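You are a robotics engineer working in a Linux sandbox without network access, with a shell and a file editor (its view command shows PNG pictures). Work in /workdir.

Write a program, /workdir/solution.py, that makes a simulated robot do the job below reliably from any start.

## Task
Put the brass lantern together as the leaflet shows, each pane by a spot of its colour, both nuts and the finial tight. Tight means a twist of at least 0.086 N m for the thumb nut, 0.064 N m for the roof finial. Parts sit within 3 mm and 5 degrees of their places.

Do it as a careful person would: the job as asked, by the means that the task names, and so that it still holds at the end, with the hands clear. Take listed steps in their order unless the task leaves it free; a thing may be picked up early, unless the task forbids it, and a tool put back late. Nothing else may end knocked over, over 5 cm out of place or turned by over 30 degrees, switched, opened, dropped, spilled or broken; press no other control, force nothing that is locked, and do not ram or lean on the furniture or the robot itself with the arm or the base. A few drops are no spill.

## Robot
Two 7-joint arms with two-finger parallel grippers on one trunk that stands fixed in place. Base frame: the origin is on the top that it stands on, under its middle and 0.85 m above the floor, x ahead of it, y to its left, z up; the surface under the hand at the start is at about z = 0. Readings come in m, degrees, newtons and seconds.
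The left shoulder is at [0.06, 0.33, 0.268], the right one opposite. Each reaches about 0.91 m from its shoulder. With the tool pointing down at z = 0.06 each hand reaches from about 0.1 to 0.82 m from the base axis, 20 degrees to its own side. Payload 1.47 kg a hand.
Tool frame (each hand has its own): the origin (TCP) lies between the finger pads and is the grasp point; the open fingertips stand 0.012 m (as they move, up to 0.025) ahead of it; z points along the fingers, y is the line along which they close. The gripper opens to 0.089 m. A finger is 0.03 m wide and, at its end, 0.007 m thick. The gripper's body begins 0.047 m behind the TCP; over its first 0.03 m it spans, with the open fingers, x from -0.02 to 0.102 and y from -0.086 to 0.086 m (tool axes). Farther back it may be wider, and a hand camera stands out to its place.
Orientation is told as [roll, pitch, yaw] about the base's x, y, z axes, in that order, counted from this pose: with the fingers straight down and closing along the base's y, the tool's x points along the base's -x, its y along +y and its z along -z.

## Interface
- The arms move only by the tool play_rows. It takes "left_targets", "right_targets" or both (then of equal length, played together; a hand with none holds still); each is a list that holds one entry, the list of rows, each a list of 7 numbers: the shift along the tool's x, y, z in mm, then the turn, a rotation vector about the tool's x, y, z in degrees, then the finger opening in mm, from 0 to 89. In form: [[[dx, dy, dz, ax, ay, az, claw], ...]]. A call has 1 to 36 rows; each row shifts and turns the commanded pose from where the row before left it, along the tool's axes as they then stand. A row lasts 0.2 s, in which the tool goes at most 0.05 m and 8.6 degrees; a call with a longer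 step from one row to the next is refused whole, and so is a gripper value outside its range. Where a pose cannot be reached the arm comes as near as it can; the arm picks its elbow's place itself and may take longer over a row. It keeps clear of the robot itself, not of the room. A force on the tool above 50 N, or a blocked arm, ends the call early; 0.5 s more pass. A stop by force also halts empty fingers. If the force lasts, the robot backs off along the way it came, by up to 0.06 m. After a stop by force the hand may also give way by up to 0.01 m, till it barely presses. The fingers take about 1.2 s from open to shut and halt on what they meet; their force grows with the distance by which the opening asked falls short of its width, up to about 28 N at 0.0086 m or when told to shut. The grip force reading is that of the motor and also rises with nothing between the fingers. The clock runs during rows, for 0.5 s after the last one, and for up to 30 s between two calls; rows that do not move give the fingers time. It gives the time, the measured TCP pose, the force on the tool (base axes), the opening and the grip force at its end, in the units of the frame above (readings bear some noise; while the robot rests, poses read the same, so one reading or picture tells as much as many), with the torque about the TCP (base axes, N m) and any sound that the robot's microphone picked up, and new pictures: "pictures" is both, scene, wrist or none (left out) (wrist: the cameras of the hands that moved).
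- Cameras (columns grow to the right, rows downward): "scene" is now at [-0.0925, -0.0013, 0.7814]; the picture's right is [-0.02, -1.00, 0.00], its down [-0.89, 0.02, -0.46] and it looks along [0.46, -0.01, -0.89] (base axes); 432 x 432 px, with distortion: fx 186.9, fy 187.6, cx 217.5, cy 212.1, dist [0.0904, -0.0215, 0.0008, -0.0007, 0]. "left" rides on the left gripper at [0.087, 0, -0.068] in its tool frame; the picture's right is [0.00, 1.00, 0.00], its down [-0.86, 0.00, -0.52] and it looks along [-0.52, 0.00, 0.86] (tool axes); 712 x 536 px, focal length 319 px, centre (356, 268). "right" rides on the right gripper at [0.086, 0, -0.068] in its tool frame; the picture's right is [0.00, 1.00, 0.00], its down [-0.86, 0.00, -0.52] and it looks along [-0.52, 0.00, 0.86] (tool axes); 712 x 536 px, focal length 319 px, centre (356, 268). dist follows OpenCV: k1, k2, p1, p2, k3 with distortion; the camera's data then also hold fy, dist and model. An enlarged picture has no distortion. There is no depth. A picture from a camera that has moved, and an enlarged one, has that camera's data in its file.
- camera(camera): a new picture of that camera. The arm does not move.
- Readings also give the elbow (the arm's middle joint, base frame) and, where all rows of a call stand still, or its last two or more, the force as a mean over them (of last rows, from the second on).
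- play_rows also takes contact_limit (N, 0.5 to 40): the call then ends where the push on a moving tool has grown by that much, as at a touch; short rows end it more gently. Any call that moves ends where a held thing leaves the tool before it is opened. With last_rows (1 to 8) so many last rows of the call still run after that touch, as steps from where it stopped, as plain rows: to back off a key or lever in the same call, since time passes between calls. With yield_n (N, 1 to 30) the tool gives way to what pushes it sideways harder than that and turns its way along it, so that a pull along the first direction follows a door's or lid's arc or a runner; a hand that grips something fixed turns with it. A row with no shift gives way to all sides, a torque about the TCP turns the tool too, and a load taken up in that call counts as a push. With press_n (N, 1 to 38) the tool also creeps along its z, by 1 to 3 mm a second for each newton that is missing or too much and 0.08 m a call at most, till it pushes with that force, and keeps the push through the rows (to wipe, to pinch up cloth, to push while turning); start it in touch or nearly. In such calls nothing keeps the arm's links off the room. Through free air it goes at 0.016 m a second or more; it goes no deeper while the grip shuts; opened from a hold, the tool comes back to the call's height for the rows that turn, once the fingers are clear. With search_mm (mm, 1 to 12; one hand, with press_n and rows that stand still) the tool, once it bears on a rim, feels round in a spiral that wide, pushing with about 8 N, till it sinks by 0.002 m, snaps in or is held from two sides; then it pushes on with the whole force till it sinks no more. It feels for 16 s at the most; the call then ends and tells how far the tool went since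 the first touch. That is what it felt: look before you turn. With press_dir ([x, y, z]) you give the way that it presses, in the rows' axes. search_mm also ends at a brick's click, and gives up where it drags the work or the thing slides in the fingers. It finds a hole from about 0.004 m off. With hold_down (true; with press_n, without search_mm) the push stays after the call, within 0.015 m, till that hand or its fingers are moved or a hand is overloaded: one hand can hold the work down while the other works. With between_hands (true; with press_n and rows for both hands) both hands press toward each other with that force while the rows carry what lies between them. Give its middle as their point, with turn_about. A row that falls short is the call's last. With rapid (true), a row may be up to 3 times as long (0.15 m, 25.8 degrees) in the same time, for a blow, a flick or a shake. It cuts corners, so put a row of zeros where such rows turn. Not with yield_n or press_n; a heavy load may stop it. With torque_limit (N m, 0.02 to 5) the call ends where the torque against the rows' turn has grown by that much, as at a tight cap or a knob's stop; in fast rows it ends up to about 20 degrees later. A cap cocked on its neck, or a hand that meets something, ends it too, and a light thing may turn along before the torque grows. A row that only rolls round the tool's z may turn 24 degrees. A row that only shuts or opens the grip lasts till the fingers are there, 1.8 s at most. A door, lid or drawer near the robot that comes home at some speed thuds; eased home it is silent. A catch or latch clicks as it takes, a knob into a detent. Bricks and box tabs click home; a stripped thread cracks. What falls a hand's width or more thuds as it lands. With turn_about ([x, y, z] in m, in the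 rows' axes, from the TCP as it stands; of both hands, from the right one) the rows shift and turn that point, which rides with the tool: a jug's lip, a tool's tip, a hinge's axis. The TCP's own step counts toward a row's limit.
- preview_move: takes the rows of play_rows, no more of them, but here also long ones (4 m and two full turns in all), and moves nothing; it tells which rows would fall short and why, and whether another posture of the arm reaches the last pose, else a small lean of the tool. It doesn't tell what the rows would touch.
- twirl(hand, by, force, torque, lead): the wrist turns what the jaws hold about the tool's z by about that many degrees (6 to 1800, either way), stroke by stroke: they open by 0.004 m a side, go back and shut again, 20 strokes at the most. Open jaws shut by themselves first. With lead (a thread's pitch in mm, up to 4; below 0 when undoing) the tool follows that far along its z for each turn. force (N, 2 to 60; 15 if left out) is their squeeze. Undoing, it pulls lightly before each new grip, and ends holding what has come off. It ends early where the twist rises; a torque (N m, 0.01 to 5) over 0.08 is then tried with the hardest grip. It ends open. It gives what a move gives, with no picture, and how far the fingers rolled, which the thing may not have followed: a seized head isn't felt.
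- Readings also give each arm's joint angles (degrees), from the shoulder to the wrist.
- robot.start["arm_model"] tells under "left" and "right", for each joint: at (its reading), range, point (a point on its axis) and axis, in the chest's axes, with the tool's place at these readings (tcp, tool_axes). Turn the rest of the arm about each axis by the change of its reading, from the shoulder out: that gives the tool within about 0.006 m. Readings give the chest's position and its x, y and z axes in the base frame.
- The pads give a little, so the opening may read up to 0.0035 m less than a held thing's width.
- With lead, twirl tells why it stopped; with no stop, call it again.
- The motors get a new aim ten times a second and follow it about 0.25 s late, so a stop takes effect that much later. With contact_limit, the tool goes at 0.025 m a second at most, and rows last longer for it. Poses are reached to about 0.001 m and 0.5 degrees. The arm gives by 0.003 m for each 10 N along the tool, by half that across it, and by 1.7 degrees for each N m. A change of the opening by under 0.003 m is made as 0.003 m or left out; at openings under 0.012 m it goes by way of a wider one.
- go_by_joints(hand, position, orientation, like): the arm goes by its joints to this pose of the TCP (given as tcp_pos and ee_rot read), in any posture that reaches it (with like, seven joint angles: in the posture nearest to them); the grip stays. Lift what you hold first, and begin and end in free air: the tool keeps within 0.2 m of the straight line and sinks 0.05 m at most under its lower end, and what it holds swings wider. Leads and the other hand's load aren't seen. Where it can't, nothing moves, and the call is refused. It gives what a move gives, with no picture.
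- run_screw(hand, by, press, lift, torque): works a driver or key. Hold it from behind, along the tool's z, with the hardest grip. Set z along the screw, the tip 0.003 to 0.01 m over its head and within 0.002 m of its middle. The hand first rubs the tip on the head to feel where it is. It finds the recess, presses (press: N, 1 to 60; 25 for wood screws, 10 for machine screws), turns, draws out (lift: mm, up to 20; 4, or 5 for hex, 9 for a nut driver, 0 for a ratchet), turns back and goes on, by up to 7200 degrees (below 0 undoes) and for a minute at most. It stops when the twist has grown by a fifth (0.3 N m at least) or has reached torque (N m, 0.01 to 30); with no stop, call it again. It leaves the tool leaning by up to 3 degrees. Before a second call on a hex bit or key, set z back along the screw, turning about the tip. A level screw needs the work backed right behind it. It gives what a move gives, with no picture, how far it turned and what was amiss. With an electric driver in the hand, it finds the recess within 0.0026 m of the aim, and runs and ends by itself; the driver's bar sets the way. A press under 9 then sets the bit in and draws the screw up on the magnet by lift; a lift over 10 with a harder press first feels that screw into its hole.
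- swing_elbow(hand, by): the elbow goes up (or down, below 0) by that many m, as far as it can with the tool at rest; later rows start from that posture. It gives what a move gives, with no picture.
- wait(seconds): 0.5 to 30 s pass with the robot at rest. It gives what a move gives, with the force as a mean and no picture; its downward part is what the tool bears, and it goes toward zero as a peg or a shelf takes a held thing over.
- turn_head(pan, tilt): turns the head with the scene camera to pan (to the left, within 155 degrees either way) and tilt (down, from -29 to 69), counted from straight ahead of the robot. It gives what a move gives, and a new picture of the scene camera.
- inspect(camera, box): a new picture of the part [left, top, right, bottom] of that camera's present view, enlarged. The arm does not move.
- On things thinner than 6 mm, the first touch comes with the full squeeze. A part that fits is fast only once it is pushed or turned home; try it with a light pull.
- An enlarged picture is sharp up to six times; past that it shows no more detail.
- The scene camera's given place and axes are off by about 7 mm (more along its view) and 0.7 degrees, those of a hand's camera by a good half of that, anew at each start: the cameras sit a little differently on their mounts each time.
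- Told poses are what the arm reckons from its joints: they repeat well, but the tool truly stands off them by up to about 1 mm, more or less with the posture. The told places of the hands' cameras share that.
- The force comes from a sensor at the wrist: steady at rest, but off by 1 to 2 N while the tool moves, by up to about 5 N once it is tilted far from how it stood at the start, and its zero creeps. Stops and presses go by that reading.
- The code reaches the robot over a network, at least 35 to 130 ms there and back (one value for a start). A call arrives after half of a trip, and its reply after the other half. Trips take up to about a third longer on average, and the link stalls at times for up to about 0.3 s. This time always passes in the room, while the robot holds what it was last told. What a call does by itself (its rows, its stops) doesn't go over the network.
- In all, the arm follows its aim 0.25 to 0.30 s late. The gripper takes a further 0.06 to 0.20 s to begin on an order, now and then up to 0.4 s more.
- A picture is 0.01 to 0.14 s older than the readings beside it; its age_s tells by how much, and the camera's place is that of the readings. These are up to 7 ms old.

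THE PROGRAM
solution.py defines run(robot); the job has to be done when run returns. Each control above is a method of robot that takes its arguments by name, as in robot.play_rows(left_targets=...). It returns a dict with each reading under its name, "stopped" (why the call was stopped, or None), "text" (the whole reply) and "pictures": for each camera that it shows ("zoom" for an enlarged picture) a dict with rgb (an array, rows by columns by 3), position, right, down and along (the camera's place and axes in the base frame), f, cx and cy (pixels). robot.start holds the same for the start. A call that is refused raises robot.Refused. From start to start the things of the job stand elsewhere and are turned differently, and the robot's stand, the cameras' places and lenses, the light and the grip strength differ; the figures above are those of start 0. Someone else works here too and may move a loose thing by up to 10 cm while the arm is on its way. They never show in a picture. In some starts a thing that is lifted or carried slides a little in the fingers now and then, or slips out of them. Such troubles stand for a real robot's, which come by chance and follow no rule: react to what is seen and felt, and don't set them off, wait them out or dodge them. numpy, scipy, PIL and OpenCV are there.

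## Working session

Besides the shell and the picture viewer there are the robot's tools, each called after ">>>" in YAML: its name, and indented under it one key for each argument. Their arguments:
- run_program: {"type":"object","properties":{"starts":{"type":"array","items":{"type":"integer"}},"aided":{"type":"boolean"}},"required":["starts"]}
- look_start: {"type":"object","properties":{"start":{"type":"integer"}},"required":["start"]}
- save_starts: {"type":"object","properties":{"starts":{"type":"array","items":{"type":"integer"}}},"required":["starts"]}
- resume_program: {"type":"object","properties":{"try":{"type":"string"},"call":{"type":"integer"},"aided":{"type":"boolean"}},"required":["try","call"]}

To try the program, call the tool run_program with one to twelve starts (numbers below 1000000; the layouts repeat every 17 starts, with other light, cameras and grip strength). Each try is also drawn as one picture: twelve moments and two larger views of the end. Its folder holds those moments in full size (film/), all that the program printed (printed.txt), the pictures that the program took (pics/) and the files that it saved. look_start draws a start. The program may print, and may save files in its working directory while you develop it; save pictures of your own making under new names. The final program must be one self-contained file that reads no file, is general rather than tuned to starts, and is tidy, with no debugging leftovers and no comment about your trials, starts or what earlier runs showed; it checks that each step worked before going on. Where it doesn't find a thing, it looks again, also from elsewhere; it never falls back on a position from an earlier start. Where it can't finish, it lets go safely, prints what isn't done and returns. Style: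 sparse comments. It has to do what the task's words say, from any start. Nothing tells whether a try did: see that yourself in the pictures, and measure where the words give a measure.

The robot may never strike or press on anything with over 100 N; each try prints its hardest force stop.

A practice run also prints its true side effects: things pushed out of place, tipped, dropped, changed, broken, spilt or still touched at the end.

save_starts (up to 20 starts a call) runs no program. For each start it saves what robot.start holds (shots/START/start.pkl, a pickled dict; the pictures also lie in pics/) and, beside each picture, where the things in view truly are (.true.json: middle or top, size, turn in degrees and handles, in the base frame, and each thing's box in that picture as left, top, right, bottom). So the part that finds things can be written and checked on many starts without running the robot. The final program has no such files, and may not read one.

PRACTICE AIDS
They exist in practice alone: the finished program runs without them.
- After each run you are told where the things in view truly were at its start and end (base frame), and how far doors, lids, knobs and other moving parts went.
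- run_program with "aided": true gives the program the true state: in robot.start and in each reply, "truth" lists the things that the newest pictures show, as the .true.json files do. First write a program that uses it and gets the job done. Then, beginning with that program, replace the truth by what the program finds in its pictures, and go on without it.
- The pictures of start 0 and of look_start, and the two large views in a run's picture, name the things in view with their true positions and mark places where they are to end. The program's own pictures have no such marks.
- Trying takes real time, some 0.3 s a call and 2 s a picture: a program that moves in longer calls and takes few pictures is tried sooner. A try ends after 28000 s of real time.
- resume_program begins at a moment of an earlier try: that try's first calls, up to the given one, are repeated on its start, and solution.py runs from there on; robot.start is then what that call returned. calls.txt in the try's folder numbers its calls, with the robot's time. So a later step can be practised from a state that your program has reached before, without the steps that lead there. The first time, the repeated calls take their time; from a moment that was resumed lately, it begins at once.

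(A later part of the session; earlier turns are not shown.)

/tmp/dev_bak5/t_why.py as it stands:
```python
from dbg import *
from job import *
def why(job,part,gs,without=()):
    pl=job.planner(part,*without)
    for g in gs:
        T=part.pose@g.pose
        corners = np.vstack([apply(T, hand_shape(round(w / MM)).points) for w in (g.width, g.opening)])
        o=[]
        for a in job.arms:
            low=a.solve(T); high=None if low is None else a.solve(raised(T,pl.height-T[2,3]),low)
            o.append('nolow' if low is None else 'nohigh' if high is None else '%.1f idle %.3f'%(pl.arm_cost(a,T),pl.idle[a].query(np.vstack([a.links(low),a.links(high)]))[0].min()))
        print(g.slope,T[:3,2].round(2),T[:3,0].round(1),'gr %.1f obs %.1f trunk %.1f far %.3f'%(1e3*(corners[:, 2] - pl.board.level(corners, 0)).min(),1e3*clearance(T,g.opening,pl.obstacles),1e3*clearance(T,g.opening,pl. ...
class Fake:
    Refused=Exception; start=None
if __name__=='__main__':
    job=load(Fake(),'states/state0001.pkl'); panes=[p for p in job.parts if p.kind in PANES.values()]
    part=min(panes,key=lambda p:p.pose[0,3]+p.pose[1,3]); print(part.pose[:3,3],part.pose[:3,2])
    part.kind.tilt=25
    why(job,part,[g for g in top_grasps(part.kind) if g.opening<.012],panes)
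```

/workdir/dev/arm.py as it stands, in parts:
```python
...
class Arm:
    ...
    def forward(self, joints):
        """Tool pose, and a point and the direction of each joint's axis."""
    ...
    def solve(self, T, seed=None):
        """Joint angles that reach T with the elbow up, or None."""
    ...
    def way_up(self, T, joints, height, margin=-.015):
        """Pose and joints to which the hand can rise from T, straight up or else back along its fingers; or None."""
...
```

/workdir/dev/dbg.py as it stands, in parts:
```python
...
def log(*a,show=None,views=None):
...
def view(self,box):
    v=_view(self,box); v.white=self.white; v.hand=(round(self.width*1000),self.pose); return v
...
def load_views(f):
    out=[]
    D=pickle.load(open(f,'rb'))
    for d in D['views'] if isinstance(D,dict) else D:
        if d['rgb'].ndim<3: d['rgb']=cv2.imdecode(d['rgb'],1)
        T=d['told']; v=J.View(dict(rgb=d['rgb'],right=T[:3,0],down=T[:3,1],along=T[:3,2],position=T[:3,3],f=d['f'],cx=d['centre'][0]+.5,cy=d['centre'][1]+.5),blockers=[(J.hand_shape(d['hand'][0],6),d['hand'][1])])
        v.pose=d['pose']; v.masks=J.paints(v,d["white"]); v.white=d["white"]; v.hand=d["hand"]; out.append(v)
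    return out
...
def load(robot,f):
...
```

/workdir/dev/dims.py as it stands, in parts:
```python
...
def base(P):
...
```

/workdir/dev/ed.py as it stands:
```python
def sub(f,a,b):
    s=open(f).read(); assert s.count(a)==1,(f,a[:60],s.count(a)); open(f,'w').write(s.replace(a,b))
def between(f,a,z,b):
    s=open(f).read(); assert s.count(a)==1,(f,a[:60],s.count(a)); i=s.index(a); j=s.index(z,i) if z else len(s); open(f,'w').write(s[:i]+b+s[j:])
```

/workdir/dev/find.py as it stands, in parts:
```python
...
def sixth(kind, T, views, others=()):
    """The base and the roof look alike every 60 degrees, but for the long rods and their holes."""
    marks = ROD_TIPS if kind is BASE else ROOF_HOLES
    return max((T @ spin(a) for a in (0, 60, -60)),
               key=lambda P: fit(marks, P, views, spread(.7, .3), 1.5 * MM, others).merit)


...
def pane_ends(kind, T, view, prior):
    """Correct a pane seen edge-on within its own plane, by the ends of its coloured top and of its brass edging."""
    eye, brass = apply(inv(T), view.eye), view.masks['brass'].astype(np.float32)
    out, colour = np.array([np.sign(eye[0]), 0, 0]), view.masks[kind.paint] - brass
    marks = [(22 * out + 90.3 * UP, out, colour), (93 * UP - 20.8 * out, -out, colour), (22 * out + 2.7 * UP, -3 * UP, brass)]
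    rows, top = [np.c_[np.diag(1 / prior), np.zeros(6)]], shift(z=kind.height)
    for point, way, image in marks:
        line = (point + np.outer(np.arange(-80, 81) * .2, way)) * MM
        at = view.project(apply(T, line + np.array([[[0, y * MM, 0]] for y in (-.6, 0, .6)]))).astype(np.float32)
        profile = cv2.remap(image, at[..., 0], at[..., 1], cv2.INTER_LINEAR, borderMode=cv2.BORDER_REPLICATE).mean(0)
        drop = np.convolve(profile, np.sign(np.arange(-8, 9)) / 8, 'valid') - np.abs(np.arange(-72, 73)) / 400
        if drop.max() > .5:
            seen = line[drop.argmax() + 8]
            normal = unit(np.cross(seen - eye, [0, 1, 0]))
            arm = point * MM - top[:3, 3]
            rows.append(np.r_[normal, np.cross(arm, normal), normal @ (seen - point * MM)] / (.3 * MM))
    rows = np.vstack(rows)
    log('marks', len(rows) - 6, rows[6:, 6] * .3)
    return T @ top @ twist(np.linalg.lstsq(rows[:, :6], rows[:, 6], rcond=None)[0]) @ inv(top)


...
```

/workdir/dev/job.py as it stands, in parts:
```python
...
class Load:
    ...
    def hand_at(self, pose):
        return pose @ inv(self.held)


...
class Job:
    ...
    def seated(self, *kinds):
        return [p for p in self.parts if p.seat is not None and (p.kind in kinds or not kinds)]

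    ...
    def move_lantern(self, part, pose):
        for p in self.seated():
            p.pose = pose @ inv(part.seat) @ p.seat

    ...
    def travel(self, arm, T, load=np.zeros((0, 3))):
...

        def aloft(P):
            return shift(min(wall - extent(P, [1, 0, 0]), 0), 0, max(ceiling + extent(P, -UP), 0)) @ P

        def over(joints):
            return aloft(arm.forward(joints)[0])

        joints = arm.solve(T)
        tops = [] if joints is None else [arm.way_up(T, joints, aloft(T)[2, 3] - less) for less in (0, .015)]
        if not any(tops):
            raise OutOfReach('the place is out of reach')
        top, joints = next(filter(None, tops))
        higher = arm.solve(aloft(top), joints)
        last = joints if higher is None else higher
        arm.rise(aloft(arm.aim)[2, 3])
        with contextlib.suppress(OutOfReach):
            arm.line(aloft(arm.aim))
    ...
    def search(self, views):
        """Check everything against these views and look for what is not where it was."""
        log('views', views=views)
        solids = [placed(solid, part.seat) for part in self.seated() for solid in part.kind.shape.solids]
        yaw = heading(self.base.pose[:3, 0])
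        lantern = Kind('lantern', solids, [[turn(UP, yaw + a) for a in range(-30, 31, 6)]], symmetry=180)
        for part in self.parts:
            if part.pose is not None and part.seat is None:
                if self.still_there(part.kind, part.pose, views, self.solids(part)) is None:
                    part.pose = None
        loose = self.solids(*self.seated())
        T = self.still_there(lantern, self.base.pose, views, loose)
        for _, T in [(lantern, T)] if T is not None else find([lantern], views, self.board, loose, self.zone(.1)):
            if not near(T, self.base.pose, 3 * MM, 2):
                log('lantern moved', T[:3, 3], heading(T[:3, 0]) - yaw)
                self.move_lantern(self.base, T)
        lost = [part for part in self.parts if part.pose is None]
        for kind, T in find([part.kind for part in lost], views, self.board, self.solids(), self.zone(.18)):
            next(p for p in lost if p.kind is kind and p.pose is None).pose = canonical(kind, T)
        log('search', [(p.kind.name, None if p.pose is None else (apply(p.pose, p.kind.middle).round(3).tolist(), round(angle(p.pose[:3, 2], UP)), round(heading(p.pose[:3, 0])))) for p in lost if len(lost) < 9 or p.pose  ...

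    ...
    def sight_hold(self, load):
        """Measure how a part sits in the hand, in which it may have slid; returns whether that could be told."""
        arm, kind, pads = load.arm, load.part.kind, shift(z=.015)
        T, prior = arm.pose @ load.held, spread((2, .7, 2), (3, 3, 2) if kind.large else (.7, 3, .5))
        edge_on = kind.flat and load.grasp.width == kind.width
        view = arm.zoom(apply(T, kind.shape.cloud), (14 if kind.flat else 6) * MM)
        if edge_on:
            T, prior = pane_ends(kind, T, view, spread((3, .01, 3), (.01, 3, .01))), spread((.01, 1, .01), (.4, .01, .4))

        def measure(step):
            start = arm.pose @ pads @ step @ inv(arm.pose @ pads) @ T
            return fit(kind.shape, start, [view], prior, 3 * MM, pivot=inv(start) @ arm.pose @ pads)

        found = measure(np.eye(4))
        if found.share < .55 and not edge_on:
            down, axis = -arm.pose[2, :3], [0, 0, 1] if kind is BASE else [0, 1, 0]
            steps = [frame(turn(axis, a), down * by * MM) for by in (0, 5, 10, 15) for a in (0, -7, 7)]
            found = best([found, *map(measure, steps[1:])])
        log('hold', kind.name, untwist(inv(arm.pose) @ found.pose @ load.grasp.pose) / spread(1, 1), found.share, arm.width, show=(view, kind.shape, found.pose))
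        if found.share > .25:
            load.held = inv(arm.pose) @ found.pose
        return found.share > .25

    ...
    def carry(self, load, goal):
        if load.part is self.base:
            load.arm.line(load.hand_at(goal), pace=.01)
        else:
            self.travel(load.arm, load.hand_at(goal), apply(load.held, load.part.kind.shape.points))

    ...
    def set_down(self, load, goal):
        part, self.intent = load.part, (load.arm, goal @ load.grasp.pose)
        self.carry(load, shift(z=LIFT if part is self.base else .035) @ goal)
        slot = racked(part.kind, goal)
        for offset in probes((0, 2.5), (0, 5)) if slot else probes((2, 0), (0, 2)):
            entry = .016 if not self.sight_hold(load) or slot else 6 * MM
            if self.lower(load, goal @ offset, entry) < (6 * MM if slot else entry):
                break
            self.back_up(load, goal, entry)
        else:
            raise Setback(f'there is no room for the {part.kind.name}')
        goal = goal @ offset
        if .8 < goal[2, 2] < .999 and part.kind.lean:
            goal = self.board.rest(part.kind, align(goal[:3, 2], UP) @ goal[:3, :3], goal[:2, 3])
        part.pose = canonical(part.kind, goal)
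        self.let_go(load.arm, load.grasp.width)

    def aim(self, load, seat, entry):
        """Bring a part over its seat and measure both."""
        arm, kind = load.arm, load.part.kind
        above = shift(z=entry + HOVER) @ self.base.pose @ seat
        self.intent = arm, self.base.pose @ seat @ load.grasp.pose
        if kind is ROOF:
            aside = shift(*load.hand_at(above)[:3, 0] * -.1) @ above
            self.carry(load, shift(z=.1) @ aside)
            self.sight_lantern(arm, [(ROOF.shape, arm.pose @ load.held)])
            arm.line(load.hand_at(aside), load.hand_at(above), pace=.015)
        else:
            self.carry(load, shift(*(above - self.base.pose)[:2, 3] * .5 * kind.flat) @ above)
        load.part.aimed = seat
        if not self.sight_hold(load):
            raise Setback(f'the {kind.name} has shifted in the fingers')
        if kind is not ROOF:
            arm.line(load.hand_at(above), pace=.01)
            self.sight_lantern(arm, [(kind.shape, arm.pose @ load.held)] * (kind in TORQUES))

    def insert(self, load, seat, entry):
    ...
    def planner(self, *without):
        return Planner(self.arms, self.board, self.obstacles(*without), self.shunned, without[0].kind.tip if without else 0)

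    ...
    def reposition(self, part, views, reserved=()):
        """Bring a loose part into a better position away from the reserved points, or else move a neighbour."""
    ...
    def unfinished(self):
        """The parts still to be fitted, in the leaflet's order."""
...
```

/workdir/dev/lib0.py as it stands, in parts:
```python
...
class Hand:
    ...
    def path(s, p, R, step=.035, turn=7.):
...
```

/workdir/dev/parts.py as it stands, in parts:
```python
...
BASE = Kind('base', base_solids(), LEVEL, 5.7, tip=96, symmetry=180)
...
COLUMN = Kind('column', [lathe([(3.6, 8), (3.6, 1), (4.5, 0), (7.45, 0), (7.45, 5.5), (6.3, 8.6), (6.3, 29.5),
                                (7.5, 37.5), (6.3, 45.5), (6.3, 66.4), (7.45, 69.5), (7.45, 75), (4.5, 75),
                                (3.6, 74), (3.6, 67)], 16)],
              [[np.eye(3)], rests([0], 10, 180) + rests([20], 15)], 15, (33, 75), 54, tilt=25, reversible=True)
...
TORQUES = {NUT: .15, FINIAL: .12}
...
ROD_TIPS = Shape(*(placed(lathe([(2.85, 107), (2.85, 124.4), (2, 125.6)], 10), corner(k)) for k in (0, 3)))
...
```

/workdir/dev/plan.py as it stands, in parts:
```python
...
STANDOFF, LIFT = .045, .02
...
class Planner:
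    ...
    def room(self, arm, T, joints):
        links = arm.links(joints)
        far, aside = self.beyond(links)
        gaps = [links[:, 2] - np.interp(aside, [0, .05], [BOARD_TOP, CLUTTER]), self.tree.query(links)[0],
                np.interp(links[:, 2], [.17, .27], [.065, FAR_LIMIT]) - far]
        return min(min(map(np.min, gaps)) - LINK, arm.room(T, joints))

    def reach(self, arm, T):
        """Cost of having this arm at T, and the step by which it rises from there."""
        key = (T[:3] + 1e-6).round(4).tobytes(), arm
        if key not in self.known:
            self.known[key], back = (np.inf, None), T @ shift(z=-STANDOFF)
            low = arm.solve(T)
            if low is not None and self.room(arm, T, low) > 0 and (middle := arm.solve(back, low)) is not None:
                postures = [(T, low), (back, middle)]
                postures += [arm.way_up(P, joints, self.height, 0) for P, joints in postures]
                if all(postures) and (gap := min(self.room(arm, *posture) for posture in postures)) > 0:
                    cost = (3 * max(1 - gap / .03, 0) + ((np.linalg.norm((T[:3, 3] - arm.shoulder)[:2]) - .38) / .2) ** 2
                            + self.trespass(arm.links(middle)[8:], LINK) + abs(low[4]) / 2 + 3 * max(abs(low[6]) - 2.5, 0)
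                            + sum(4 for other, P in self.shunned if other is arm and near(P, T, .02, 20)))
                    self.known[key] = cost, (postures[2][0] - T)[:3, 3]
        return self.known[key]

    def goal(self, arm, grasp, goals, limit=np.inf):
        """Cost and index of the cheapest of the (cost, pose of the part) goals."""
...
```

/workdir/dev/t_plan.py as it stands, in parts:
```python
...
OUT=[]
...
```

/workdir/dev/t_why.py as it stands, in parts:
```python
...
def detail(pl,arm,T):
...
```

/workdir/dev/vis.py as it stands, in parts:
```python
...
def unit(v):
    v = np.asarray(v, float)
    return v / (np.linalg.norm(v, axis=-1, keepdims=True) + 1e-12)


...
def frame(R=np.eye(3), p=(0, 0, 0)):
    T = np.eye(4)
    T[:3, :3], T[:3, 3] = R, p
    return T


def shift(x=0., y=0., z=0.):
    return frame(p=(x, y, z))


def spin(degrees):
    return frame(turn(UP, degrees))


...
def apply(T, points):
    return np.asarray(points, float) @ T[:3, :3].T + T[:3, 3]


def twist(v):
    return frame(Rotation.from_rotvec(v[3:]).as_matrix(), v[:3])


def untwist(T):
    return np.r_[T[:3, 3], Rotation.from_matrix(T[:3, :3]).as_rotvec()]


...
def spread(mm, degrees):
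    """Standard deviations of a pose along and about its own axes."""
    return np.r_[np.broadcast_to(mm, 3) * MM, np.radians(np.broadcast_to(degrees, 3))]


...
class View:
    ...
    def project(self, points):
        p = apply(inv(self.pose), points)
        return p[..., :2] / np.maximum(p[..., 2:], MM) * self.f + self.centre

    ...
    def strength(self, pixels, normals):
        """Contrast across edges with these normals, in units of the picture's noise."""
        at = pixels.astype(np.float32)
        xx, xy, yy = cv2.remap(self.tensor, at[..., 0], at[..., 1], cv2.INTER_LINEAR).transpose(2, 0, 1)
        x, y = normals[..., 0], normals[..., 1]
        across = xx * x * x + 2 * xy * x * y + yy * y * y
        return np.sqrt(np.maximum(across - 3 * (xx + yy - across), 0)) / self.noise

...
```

View /workdir/pics/a.png

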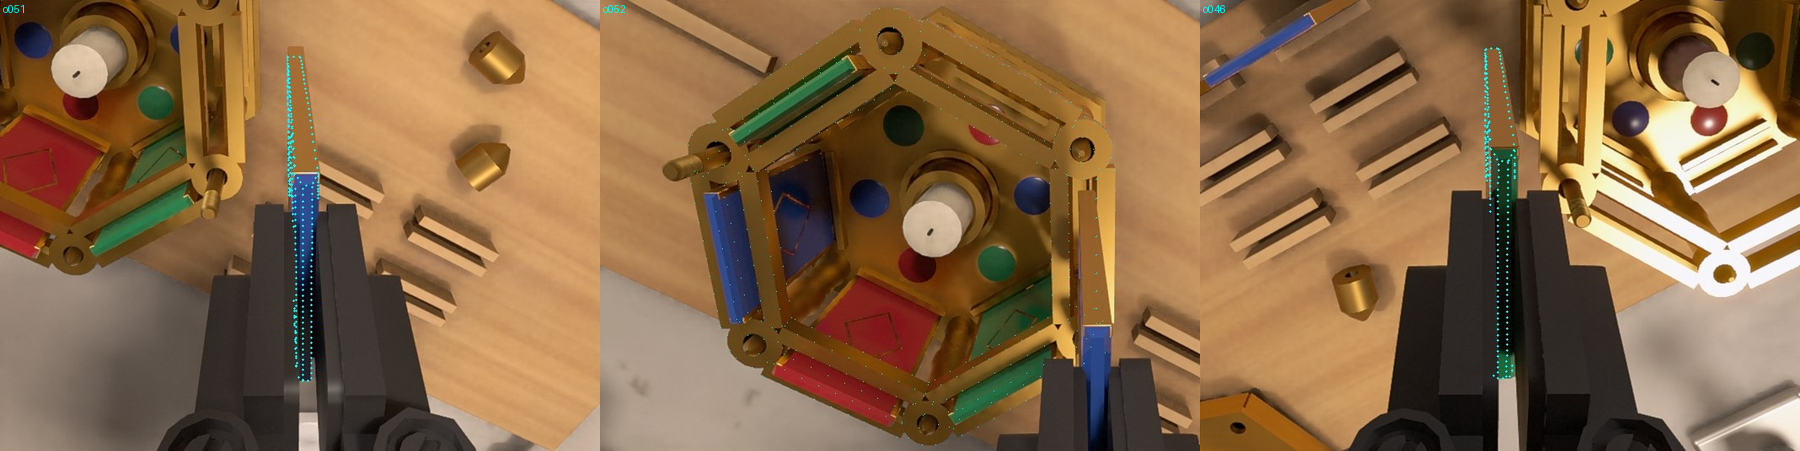

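```bash
cd /workdir/dev; cat > /tmp/m1.py <<'EOF'
import sys; sys.path.insert(0,'/workdir/dev')
from t_why import *
import re,glob
def cases(pat='/workdir/runs/032_start*/log.txt'):
    for f in sorted(glob.glob(pat)):
        g=None
        for l in open(f):
            m=re.search(r'grip \w+ pane [\d.]+ \[(.*?)\]',l)
            if m: g=np.array(m.group(1).split(),float)
            m=re.search(r'hold (\w+) pane \[(.*?)\].* (0.00\d+) #(\d+)',l)
            if m and g is not None:
                p=os.path.dirname(f)+'/o%03d.pkl'%int(m.group(4)); v=load_views(p)[0]; T=pickle.load(open(p,'rb'))['T']; A=v.hand[1]
                D=twist(np.array(m.group(2).split(),float)*spread(1,1)); G=twist(g*[1,0,1,0,1,0]*spread(1,1))
                yield f.split('start')[1][:2]+'#'+m.group(4),PANES[m.group(1)],v,A@inv(G)@inv(D)@inv(A)@T,T
                g=None
def foot(kind,T,view):
    eye=apply(inv(T),view.eye); out=np.array([np.sign(eye[0]),0,0]); point=22*out+2.7*UP
    line=(point+np.outer(np.arange(-80,81)*.6,-UP))*MM
    at=view.project(apply(T,line+np.array([[[0,y*MM,0]] for y in (-.8,0,.8)])))
    return view.strength(at,unit(at[:,-1:]-at[:,:1])).mean(0)
if __name__=='__main__':
    import matplotlib; matplotlib.use('Agg')
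EOF
cat > /tmp/m2.py <<'EOF'
import sys; sys.path.insert(0,'/tmp')
from m1 import *
rows=[]; R=[]
builtins.log=lambda *a,**k:R.append(a[2])
for name,kind,v,E,T in cases():
    pane_ends(kind,E,v,spread((3,.01,3),(.01,3,.01))); s=foot(kind,E,v)
    im=np.full((44,161*3+200,3),255,np.uint8); cv2.line(im,(240,0),(240,44),(0,0,255),1); cv2.line(im,(0,43),(700,43),(200,200,200),1); cv2.line(im,(0,43-8),(483,43-8),(200,255,200),1)
    cv2.polylines(im,[np.c_[np.arange(161)*3,43-np.minimum(s*4,42)].astype(np.int32)],False,(0,0,0),1)
    cv2.putText(im,name+' '+str(np.round(R[-1],1)),(490,25),0,.42,(0,0,0)); rows.append(im)
while len(rows)%2: rows.append(rows[0]*0)
cv2.imwrite('/workdir/pics/a.png',np.hstack([np.vstack(rows[:len(rows)//2]),np.vstack(rows[len(rows)//2:])]))
EOF
python /tmp/m2.py
```

```text
(no output)
```

View /workdir/pics/a.png

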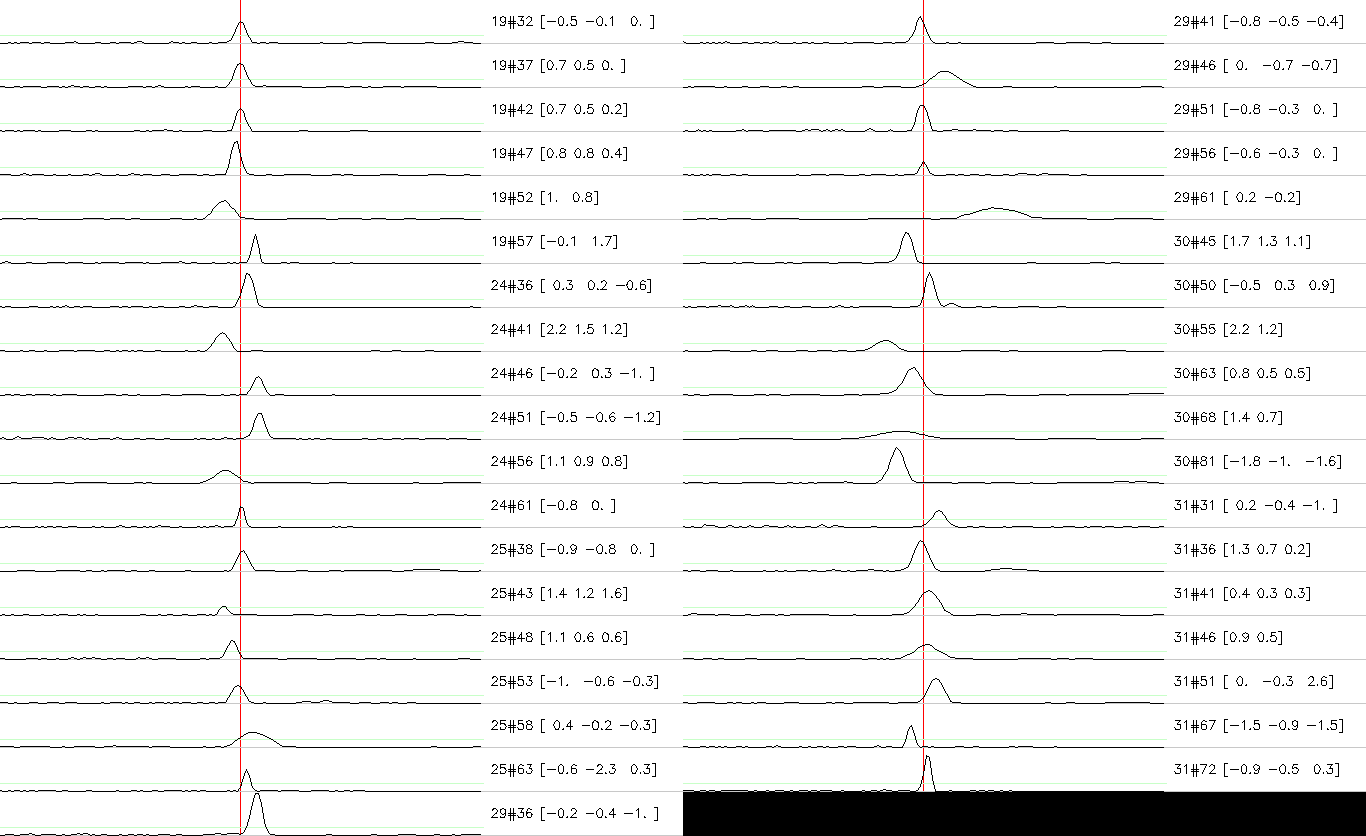

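```bash
cd /workdir/runs; grep -B7 -A7 "out of reach" 032_start24/log.txt | cut -c1-170; grep -B6 -A9 "met something" 032_start29/log.txt | cut -c1-170; grep "search\|calib" 032_start29/log.txt | cut -c1-250; grep -A12 "^757 setback" 032_start19/log.txt | cut -c1-170; grep "plan move finial" 032_start19/log.txt
```

```text
530/987 lowered [0.3702 0.3334 0.0723] -0.0745 [-0.3 -0.3 1.6] 
S532
535/996 sight nut [0.3731 -0.1256 0.0229] d [-0.0004 -0.0002 0.0014] tilt 87.35 0.778 0.962 #66
538/1001 sight nut [0.3734 -0.1251 0.0221] d [0.0004 0.0005 -0.0008] tilt 87.16 0.7802 0.9546 #67
538/1001 plan move nut left 15 [0.0520 0.2042 -0.9775] [0.3485 -0.2560 0.0155] [0.2620 -0.2198 0.9397] 11.15 
552/1058 sight nut [0.3730 -0.1249 0.0225] d [-0.0004 0.0002 0.0004] tilt 87.16 0.7299 0.7445 #68
555/1064 grip nut 0.0204 [-0.6 0.0 -0.6 -0.1 -0.2 0.2] 
556 setback: the place is out of reach
560/1076 hold nut [0.4 0.8 -0.1 -0.1 0.1 -0.4] 0.5468 0.0204 #69
562/1080 lowered [-0.0123 -0.7975 -0.9063] 0.8892 [-0.1000 -0.4000 0.5000] 
588/1120 search [] 
S588
591/1130 sight nut [0.3740 -0.1258 0.0229] d [0.0010 -0.0010 0.0004] tilt 87.21 0.7959 0.958 #70
594/1135 sight nut [0.3743 -0.1254 0.0223] d [0.0003 0.0004 -0.0006] tilt 87.15 0.7906 0.9455 #71
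594/1135 plan move nut right 15 [0.0542 0.2034 -0.9776] [0.3485 -0.2860 0.0155] [0.1710 -0.2962 0.9397] 11.33 
513/989 lowered [0.4970 0.2447 0.0745] -0.07409 [0.6000 0.5000 0.6000] 
S515
519/1001 sight nut [0.4278 -0.2456 0.0110] d [-0.0001 -0.0003 0.0007] tilt 86.94 0.7988 0.9015 #66
523/1009 sight nut [0.4279 -0.2451 0.0104] d [0.0001 0.0004 -0.0006] tilt 87.16 0.8012 0.7925 #67
523/1009 plan move nut right None [0.2509 0.3813 -0.8897] [0.2165 0.0377 0.0223] [0.5000 0.8660 0.0000] 26.06 
530/1042 sight nut [0.4281 -0.2453 0.0102] d [0.0002 -0.0002 -0.0002] tilt 87.12 0.7847 0.804 #68
532 setback: the hand met something above the nut
561/1096 search [] 
S561
565/1105 sight nut [0.4279 -0.2456 0.0109] d [-0.0003 -0.0003 0.0008] tilt 87.15 0.7911 0.8943 #69
569/1114 sight nut [0.4282 -0.2451 0.0103] d [0.0003 0.0004 -0.0007] tilt 87.18 0.794 0.7932 #70
569/1114 plan move nut right None [0.2927 0.4450 -0.8463] [0.2100 0.0790 0.0223] [1.0 -0.0 0.0] 33.45 
576/1145 sight nut [0.4281 -0.2453 0.0104] d [-0.0001 -0.0002 0.0001] tilt 87.08 0.7914 0.9323 #71
579/1151 grip nut 0.0192 [0.4 -0.0 0.3 -0.5 0.1 0.2] 
586/1168 hold nut [-0.7 0.2 -1.1 0.6 0.2 -0.4] 0.7661 0.0192 #72
588/1172 lowered [0.1481 0.4163 -0.4663] 0.4692 [-0.5 0.3 1.1] 
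48/82 calib right [-0.3 3.7 -0.1 0.0 -0.3 -0.2] [0.4040 -0.0890 0.0121] [0.7 0.67 0.71 0.67] 0.9133 
71/121 calib left [2.2 0.8 4.7 0.2 -0.3 -0.2] [0.4046 -0.0899 0.0121] [0.73 0.7 0.7 0.75] 1.177 
71/121 search [('finial', ([0.209, -0.392, 0.026], 92, 14)) ('nut', ([0.33, -0.22, 0.023], 85, -149)) ('column', None) ('nut', ([0.428, -0.245, 0.01], 87, 56))] 
289/559 search [('column', ([0.257, 0.245, 0.049], 0, 163))] 
561/1096 search [] 
757 setback: the arm fell short
758/1810 short [row 2 (row 2: the arm would meet the robot's body; short by 0.021 m and 0.0 degrees)] [4.0 -37.2 40.6 169.8 26.9 77.1 -166.0] [0.1279 -0.2375 0.0822] 
789/1868 search [] 
S789
792/1872 sight finial [0.1190 -0.2448 0.0143] d [-0.0001 0.0002 -0.0001] tilt 89.53 0.6762 0.915 #93
794/1874 sight finial [0.1189 -0.2453 0.0141] d [-0.0001 -0.0005 -0.0002] tilt 89.77 0.6947 0.822 #94
794/1874 plan move finial right None [-0.4812 -0.2328 -0.8451] [0.3228 -0.3141 0.0264] [0.0 1.0 0.0] 45.73 
798/1894 sight finial [0.1189 -0.2452 0.0144] d [0.0000 0.0001 0.0003] tilt 90.19 0.7066 0.844 #95
801/1899 grip finial 0.0289 [-0.2 0.0 -1.1 0.2 0.0 -0.1] 
807/1912 hold finial [-0.2 0.1 0.7 0.0 -0.1 -0.0] 0.627 0.0289 #96
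809/1916 lowered [0.4475 0.2418 -0.5761] 0.2767 [-0.1 -0.4 1.4] 
S811
815/1925 sight finial [0.3239 -0.2913 0.0263] d [0.0012 0.0005 -0.0002] tilt 89.96 0.6802 0.9415 #97
664/1589 plan move finial right None [-0.4824 -0.2339 -0.8442] [0.3228 -0.3141 0.0264] [0.0 1.0 0.0] 21.44 
708/1688 plan move finial right None [-0.4798 -0.2330 -0.8459] [0.3228 -0.3141 0.0264] [0.0 1.0 0.0] 29.7 
751/1785 plan move finial right None [-0.4816 -0.2330 -0.8448] [0.3228 -0.3141 0.0264] [0.0 1.0 0.0] 37.21 
794/1874 plan move finial right None [-0.4812 -0.2328 -0.8451] [0.3228 -0.3141 0.0264] [0.0 1.0 0.0] 45.73 
817/1929 plan move finial right 30 [-0.0013 -0.5001 -0.8660] [0.3427 -0.2717 0.0128] [0.0436 -0.0755 0.9962] 7.334 
```

```bash
cd /workdir/dev; sed -n '798,801p;668,670p' ../runs/032_start19/calls.txt | cut -c1-260; cat > /tmp/y.py <<'EOF'
import sys; sys.path.insert(0,'/workdir/dev')
from t_why import *
R='/workdir/runs/032_start19/'
for n in (86,89,92,95):
    v=load_views(R+'o%03d.pkl'%n)[0]; A=v.hand[1]
    job=load(Fake(),R+'state0789.pkl'); arm=job.arms[1]
    for d in (0,.03,.045):
        T=A@shift(z=d); j=arm.solve(T); print(n,T[:3,3],T[:3,2],np.degrees(j).round(0),'room %.3f'%arm.room(T,j), 'wrist',np.linalg.norm(arm.forward(j)[1][5]-arm.shoulder).round(3))
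# 24
R='/workdir/runs/032_start24/'
job=load(Fake(),R+'state0532.pkl'); part=[p for p in job.unfinished() if p.kind is NUT and abs(p.pose[0,3]-.373)<.02][0]
G=[]
Job.set_down=lambda s,l,g:G.append((l,g))
job.reposition(part,[]); l,g=G[0]; print(OUT); arm=l.arm; pl=job.planner(part)
for h in (0,.035):
    T=l.hand_at(shift(z=h)@g); j=arm.solve(T); print(T[:3,3],T[:3,2],None if j is None else np.degrees(j).round(),detail(pl,arm,T),pl.height)
    for z in (.2,.22,.24,.26,.28,.3): print(z,arm.way_up(T,j,z) is not None,end=' ')
EOF
python /tmp/y.py
```

```text
668 1616.8 s inspect
669 1618.5 s play_rows
670 1620.7 s play_rows
798 1893.6 s inspect
799 1895.1 s play_rows
800 1897.7 s play_rows
801 1899.0 s play_rows
86 [ 0.1438 -0.2313  0.0735] [-0.4826 -0.2352 -0.8437] [  40.  -23.   -1.  168.    7.   67. -149.] room 0.014 wrist 0.2
86 [ 0.1293 -0.2384  0.0482] [-0.4826 -0.2352 -0.8437] [  41.  -21.   -1.  172.    8.   61. -149.] room 0.005 wrist 0.179
86 [ 0.1221 -0.2419  0.0355] [-0.4826 -0.2352 -0.8437] [  42.  -19.   -1.  174.    9.   57. -149.] room 0.001 wrist 0.169
89 [ 0.1506 -0.2308  0.0735] [-0.4813 -0.231  -0.8456] [ 39. -22.  -1. 167.   6.  67.  30.] room 0.016 wrist 0.204
89 [ 0.1362 -0.2377  0.0481] [-0.4813 -0.231  -0.8456] [ 40. -20.  -1. 171.   8.  60.  30.] room 0.007 wrist 0.184
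89 [ 0.1289 -0.2412  0.0354] [-0.4813 -0.231  -0.8456] [ 41. -18.  -1. 173.   8.  57.  30.] room 0.003 wrist 0.174
92 [ 0.1468 -0.2314  0.0737] [-0.4803 -0.2344 -0.8452] [  39.  -23.   -1.  168.    7.   67. -149.] room 0.015 wrist 0.201
92 [ 0.1324 -0.2384  0.0483] [-0.4803 -0.2344 -0.8452] [  40.  -21.   -1.  172.    8.   60. -149.] room 0.006 wrist 0.181
92 [ 0.1252 -0.2419  0.0357] [-0.4803 -0.2344 -0.8452] [  41.  -19.   -1.  174.    8.   57. -150.] room 0.002 wrist 0.171
95 [ 0.1505 -0.2305  0.0737] [-0.4807 -0.2361 -0.8445] [ 39. -22.  -1. 167.   6.  67.  31.] room 0.016 wrist 0.205
95 [ 0.1361 -0.2376  0.0484] [-0.4807 -0.2361 -0.8445] [ 40. -20.  -1. 171.   7.  60.  30.] room 0.008 wrist 0.184
95 [ 0.1289 -0.2411  0.0357] [-0.4807 -0.2361 -0.8445] [ 41. -18.  -1. 173.   8.  57.  30.] room 0.004 wrist 0.175
['MOVE(nut l 15 z-0.98->349,-256 up $11)']
[ 0.3402 -0.249   0.042 ] [ 0.6275 -0.5265 -0.5736] [  68.   36.   -1.  109. -125.   28.  146.] L: M: U: U: =3.0 0.2761961262488921
0.2 True 0.22 True 0.24 True 0.26 True 0.28 True 0.3 False [ 0.3402 -0.249   0.077 ] [ 0.6275 -0.5265 -0.5736] None nolow 0.2761961262488921Traceback (most recent call last):
  File "/tmp/y.py", line 17, in <module>
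    for z in (.2,.22,.24,.26,.28,.3): print(z,arm.way_up(T,j,z) is not None,end=' ')
                                              ~~~~~~~~~~^^^^^^^
  File "/workdir/dev/arm.py", line 118, in way_up
    if high is not None and abs(high[6] - joints[6]) < 1 and self.room(P, high) > margin:
                                          ~~~~~~^^^
TypeError: 'NoneType' object is not subscriptable
```

```bash
cd /workdir/dev; cat > /tmp/e7.py <<'EOF'
import sys; sys.path.insert(0,'/workdir/dev')
from ed import *
J='job.py'
sub(J,"[(kind.shape, arm.pose @ load.held)] * (kind in TORQUES))","[(kind.shape, arm.pose @ load.held)])")
sub(J,'''            load.arm.line(load.hand_at(goal), pace=.01)
''','''            level = frame(goal[:3, :3], np.r_[self.base.pose[:2, 3], goal[2, 3]])
            load.arm.line(load.hand_at(level), load.hand_at(goal), pace=.01)
''')
sub(J,"self.carry(load, shift(z=LIFT if part is self.base else .035) @ goal)","self.carry(load, shift(z=.04) @ goal)")
sub(J,"entry = .016 if not self.sight_hold(load) or slot else 6 * MM","entry = .03 if not self.sight_hold(load) or part is self.base else .016 if slot else 6 * MM")
sub(J,'''                self.move_lantern(self.base, T)
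''','''                self.move_lantern(self.base, T if self.seated(COLUMN) else sixth(BASE, T, views))
''')
sub(J,'''        tops = [] if joints''','''        if joints is None and self.intent:
            joints = arm.solve(T, arm.solve(self.intent[1]))
        tops = [] if joints''')
sub(J,"spread((3, .01, 3), (.01, 3, .01))","spread((1.3, .01, 5), (.01, 3, .01))")
sub('plan.py',"+ abs(low[4]) / 2 + 3 * max(abs(low[6]) - 2.5, 0)","+ low[4] ** 2 / 2\n                            + 300 * max(low[3] - 2.97, 0) + 3 * max(abs(low[6]) - 2.5, 0)")
between('find.py',"    eye, brass = apply(inv(T), view.eye)","    rows = np.vstack(rows)",'''    eye, colour = apply(inv(T), view.eye), view.masks[kind.paint] - view.masks['brass'].astype(np.float32)
    out, steps = np.array([np.sign(eye[0]), 0, 0]), np.arange(-80, 81)
    rows, top = [np.c_[np.diag(1 / prior), np.zeros(6)]], shift(z=kind.height)
    for point, way in ((22 * out + 90.3 * UP, out), (93 * UP - 20.8 * out, -out), (22 * out + 2.7 * UP, -3 * UP)):
        line = (point + np.outer(steps * .2, way)) * MM
        at = view.project(apply(T, line + np.array([[[0, y * MM, 0]] for y in (-.6, 0, .6)]))).astype(np.float32)
        if way[2]:
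            clear = np.tanh(view.strength(at, unit(at[:, -1:] - at[:, :1])).mean(0) / 2.5)
        else:
            profile = cv2.remap(colour, at[..., 0], at[..., 1], cv2.INTER_LINEAR, borderMode=cv2.BORDER_REPLICATE)
            clear = np.convolve(np.pad(profile.mean(0), 8, 'edge'), np.sign(np.arange(-8, 9)) / 8, 'valid')
        clear = clear - np.abs(steps) / 400
        if clear.max() > .45:
            seen = line[clear.argmax()]
            normal = unit(np.cross(seen - eye, [0, 1, 0]))
            arm = point * MM - top[:3, 3]
            rows.append(np.r_[normal, np.cross(arm, normal), normal @ (seen - point * MM)] / (.4 * MM))
''')
sub('find.py',"rows[6:, 6] * .3","rows[6:, 6] * .4")
EOF
python /tmp/e7.py; cat > /tmp/m3.py <<'EOF'
import sys; sys.path.insert(0,'/tmp')
from m1 import *
R=[]
builtins.log=lambda *a,**k:R.append(a[2])
for name,kind,v,E,T in cases():
    P=pane_ends(kind,E,v,spread((1.3,.01,5),(.01,3,.01))); d=untwist(inv(E)@P)/spread(1,1)
    print(name,R[-1].round(1),'foot %.1f z %.1f p %.1f'%(d[0],d[2],d[4]),end=' || ')
print()
for R in sorted(glob.glob('/workdir/runs/03[02]_start*')):
    vs=load_views(sorted(glob.glob(R+'/views*'))[0]); job=load(Fake(),sorted(glob.glob(R+'/state*'))[0]); B=job.base.pose
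    print(R[-7:],[round(1e3*fit(ROD_TIPS,B@spin(a),vs,spread(.7,.3),1.5*MM).merit) for a in (0,60,-60)],end=' ')
EOF
python /tmp/m3.py
```

```text
19#32 [-0.5 -0.1  0. ] foot 0.1 z 0.0 p -0.3 || 19#37 [0.7 0.5 0. ] foot -0.3 z 0.6 p 0.3 || 19#42 [0.7 0.5 0. ] foot -0.3 z 0.6 p 0.3 || 19#47 [0.8 0.8 0.2] foot -0.2 z 0.9 p 0.3 || 19#52 [1.  0.8 0.5] foot 0.4 z 0.6 p 0.2 || 19#57 [-0.1  1.7] foot 2.2 z -0.3 p -1.3 || 24#36 [ 0.3  0.2 -0.4] foot -0.7 z 0.5 p 0.4 || 24#41 [2.2 1.5 1.2] foot 0.7 z 1.2 p 0.4 || 24#46 [-0.2  0.3 -1.2] foot -1.7 z 1.1 p 0.5 || 24#51 [-0.5 -0.6 -1.2] foot -1.3 z -0.3 p 0.5 || 24#56 [1.1 0.9 0.4] foot 0.2 z 0.7 p 0.3 || 24#61 [-0.8  0. ] foot 0.6 z 0.7 p -0.4 || 25#38 [-0.9 -0.8  0.2] foot 0.7 z 1.1 p -0.5 || 25#43 [1.4 1.2 1. ] foot 0.6 z 1.1 p 0.1 || 25#48 [1.1 0.6 0.6] foot 0.4 z 0.4 p 0.3 || 25#53 [-1.  -0.6 -0.3] foot 0.2 z 0.7 p -0.4 || 25#58 [ 0.4 -0.2 -0.4] foot -0.4 z -0.6 p 0.5 || 25#63 [-0.6 -2.3  0.7] foot 2.0 z 2.4 p 0.4 || 29#36 [-0.2 -0.4 -1. ] foot -1.1 z -0.1 p 0.6 || 29#41 [-0.8 -0.5 -0.2] foot 0.0 z 0.4 p -0.3 || 29#46 [ 0.  -0.7 -0.6] foot -0.4 z -1.3 p 0.4 || 29#51 [-0.8 -0.3  0. ] foot 0.4 z 0.4 p -0.5 || 29#56 [-0.6 -0.3  0. ] foot 0.4 z 0.4 p -0.3 || 29#61 [ 0.2 -0.2 -0.9] foot -0.9 z -0.6 p 0.7 || 30#45 [1.7 1.3 1.1] foot 0.6 z 1.1 p 0.2 || 30#50 [-0.5  0.3  0.6] foot 0.9 z -0.1 p -0.9 || 30#55 [2.2 1.2 1.4] foot 1.3 z -0.1 p 0.4 || 30#63 [0.8 0.5 0.4] foot 0.3 z 0.1 p 0.2 || 30#68 [1.4 0.7 0.4] foot 0.4 z -0.5 p 0.5 || 30#81 [-1.8 -1.  -1.3] foot -1.1 z 0.2 p -0.3 || 31#31 [ 0.2 -0.4 -1. ] foot -1.2 z -0.2 p 0.8 || 31#36 [1.3 0.7 0. ] foot -0.4 z 0.8 p 0.7 || 31#41 [ 0.4  0.3 -0.2] foot -0.3 z 0.4 p 0.3 || 31#46 [ 0.9  0.5 -0.1] foot -0.2 z 0.1 p 0.6 || 31#51 [ 0.  -0.3 -0.6] foot -0.6 z -0.3 p 0.4 || 31#67 [-1.5 -0.9 -1.2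] foot -0.7 z 0.8 p -0.2 || 31#72 [-0.9 -0.5  0.3] foot 1.2 z 0.8 p -0.7 || 
_start1 [62, -43, -34] _start3 [75, -60, -45] _start4 [48, -50, -53] _start5 [71, -47, -58] _start6 [65, -48, -56] _start9 [25, -60, -44] start19 [54, -53, -53] start24 [87, -30, -24] start25 [86, -58, -36] start27 [21, -55, -51] start28 [70, -35, 3] start29 [31, -52, -64] start30 [35, -44, -60] start31 [61, -38, -56] 
```

```bash
cd /workdir/runs; grep -v "^S\|marks" 032_start30/log.txt | grep -B3 -A3 "setback" | grep "grip\|search\|plan" | cut -c1-200; grep "plan move" 032_start30/log.txt | cut -c1-150; cd ../dev; (timeout 560 python t_plan.py 0 1 2 11 > /tmp/pa.txt 2>&1 & timeout 560 python t_plan.py 3 12 13 16 > /tmp/pb.txt 2>&1; wait; cat /tmp/pa.txt /tmp/pb.txt | sed 's/column:[a-z/0-9$]* //g' | cut -c1-700)
```

```text
349/681 grip red pane 0.0043 [-0.3 -0.3 -0.9 0.1 0.0 0.1] 
375/719 search [('red pane', ([0.207, 0.024, 0.015], 88, -82))] 
462/880 grip blue pane 0.0043 [-0.1 0.3 -0.5 -0.1 -0.0 0.0] 
494/929 search [('blue pane', ([0.199, -0.22, 0.058], 3, 90))] 
771/1697 grip nut 0.0208 [0.5 0.2 -0.3 0.1 0.1 -0.1] 
796/1734 search [('nut', ([0.216, 0.05, 0.026], 0, -122))] 
796/1734 plan seat nut right -32.14 -15.54 cost 0.6411 tilt 0.0001146 
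113/211 plan move candle left None [-0.2079 0.0034 -0.9781] [0.1787 0.0147 0.0230] [0.8660 0.5000 0.0000] 14.3 
135/276 plan move candle left 35 [-0.4804 -0.2746 -0.8330] [0.2035 -0.0011 0.0120] [0.0 0.0 1.0] 7.032 
547/1032 plan move red pane left None [-0.0017 -0.0106 -0.9999] [0.3830 0.2726 0.0140] [-0.8660 -0.5000 0.0000] 22.99 
578/1103 plan move red pane right None [0.7506 0.4239 -0.5068] [0.1980 -0.2195 0.0120] [-0.0000 0.0000 1.0000] 12.01 
656/1265 plan move nut right 10 [-0.0058 0.2391 -0.9710] [0.3328 0.2393 0.0159] [0.3177 0.1985 0.9272] 18.3 
712/1522 plan move nut right None [0.0339 0.0376 -0.9987] [0.2121 0.0425 0.0223] [0.8660 0.5000 0.0000] 15.28 
734/1602 plan move nut left 15 [-0.1769 -0.1031 -0.9788] [0.2234 0.0490 0.0155] [-0.1710 -0.2962 0.9397] 4.762 
829/1928 plan move finial right None [-0.4991 0.0361 -0.8658] [0.3347 -0.4131 0.0264] [0.0 1.0 0.0] 15.22 
851/1992 plan move finial right 35 [0.0016 -0.5753 -0.8179] [0.3347 -0.4007 0.0120] [0.0 0.0 1.0] 7.522 
0 85s green pane:l/16$5 red pane:l/25$7 MOVE(nut r None z-1.00->209,143 lie $30) MOVE(nut r 15 z-0.97->343,-280 up $8) MOVE(nut r None z-0.96->209,143 lie $14) MOVE(nut l 15 z-0.97->362,-150 up $8) MOVE(finial r None z-0.76->364,-290 lie $24) MOVE(finial r 30 z-0.87->333,-300 up $8) 
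1 50s BASE(r 283,-91) candle:l/16$8 blue pane:r/16$7 green pane:l/10$6 green pane:l/25$11 blue pane:l/16$8 red pane:r/33$13 MOVE(nut r 10 z-1.00->219,169 up $15) MOVE(nut r 20 z-0.96->338,-364 up $14) 
2 86s candle:l/10$3 blue pane:r/10$4 green pane:l/10$5 red pane:l/16$6 MOVE(nut l None z-0.82->234,157 lie $22) MOVE(nut r 15 z-0.97->223,191 up $8) MOVE(nut l 10 z-0.97->362,-169 up $13) MOVE(finial r None z-0.82->322,-267 lie $28) MOVE(finial r 30 z-0.87->332,-279 up $8) 
11 107s MOVE(cup r None z-1.00->223,121 up $3) BASE(r 293,6) candle:l/10$3 green pane:l/10$5 red pane:l/16$6 MOVE(nut r None z-0.95->212,145 lie $25) MOVE(nut r 15 z-0.97->223,181 up $8) MOVE(nut r None z-1.00->212,145 lie $13) MOVE(nut r 15 z-0.97->223,181 up $8) MOVE(finial l None z-0.91->353,-227 lie $28) MOVE(finial r 30 z-0.87->353,-289 up $10) 
3 80s MOVE(cup r 55 z-0.99->203,179 up $12) MOVE(candle l 30 z-0.88->343,389 up $16) green pane:l/10$4 red pane:l/10$5 MOVE(nut l 10 z-0.97->353,-101 up $24) MOVE(nut l 10 z-0.97->363,-101 up $19) MOVE(finial r 30 z-0.85->353,-201 up $8) 
12 90s MOVE(cup l None z-1.00->202,27 up $3) BASE(l 291,-91) candle:l/10$3 blue pane:r/10$7 green pane:l/10$6 green pane:r/25$10 blue pane:r/16$7 red pane:r/33$15 MOVE(nut r None z-0.96->215,36 lie $25) MOVE(nut l 15 z-0.97->222,47 up $6) MOVE(nut r None z-0.98->210,41 lie $13) MOVE(nut l 15 z-0.97->222,47 up $5) MOVE(finial r 35 z-0.80->322,-393 up $10) 
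13 107s BASE(r 292,-89) cup:r$10 MOVE(candle l None z-0.98->178,16 lie $15) MOVE(candle l 35 z-0.82->203,0 up $8) blue pane:r/10$7 green pane:r/16$6 green pane:r/25$10 blue pane:r/16$7 red pane:r/33$12 MOVE(nut r None z-1.00->216,49 lie $20) MOVE(nut l 15 z-0.97->223,60 up $6) MOVE(nut r None z-0.99->212,54 lie $16) MOVE(nut l 15 z-0.97->223,60 up $5) MOVE(finial r None z-0.86->333,-412 lie $16) MOVE(finial r 35 z-0.82->333,-400 up $8) 
16 78s BASE(r 291,-71) candle:l/10$5 blue pane:r/10$6 green pane:r/16$5 blue pane:l/16$6 green pane:r/25$8 red pane:l/33$12 MOVE(nut r None z-1.00->209,62 lie $16) MOVE(nut l 15 z-0.97->221,68 up $5) MOVE(nut l None z-0.95->209,62 lie $14) MOVE(nut l 15 z-0.97->221,68 up $5) MOVE(finial r None z-0.87->334,-403 lie $20) MOVE(finial r 35 z-0.82->334,-381 up $8) 
```

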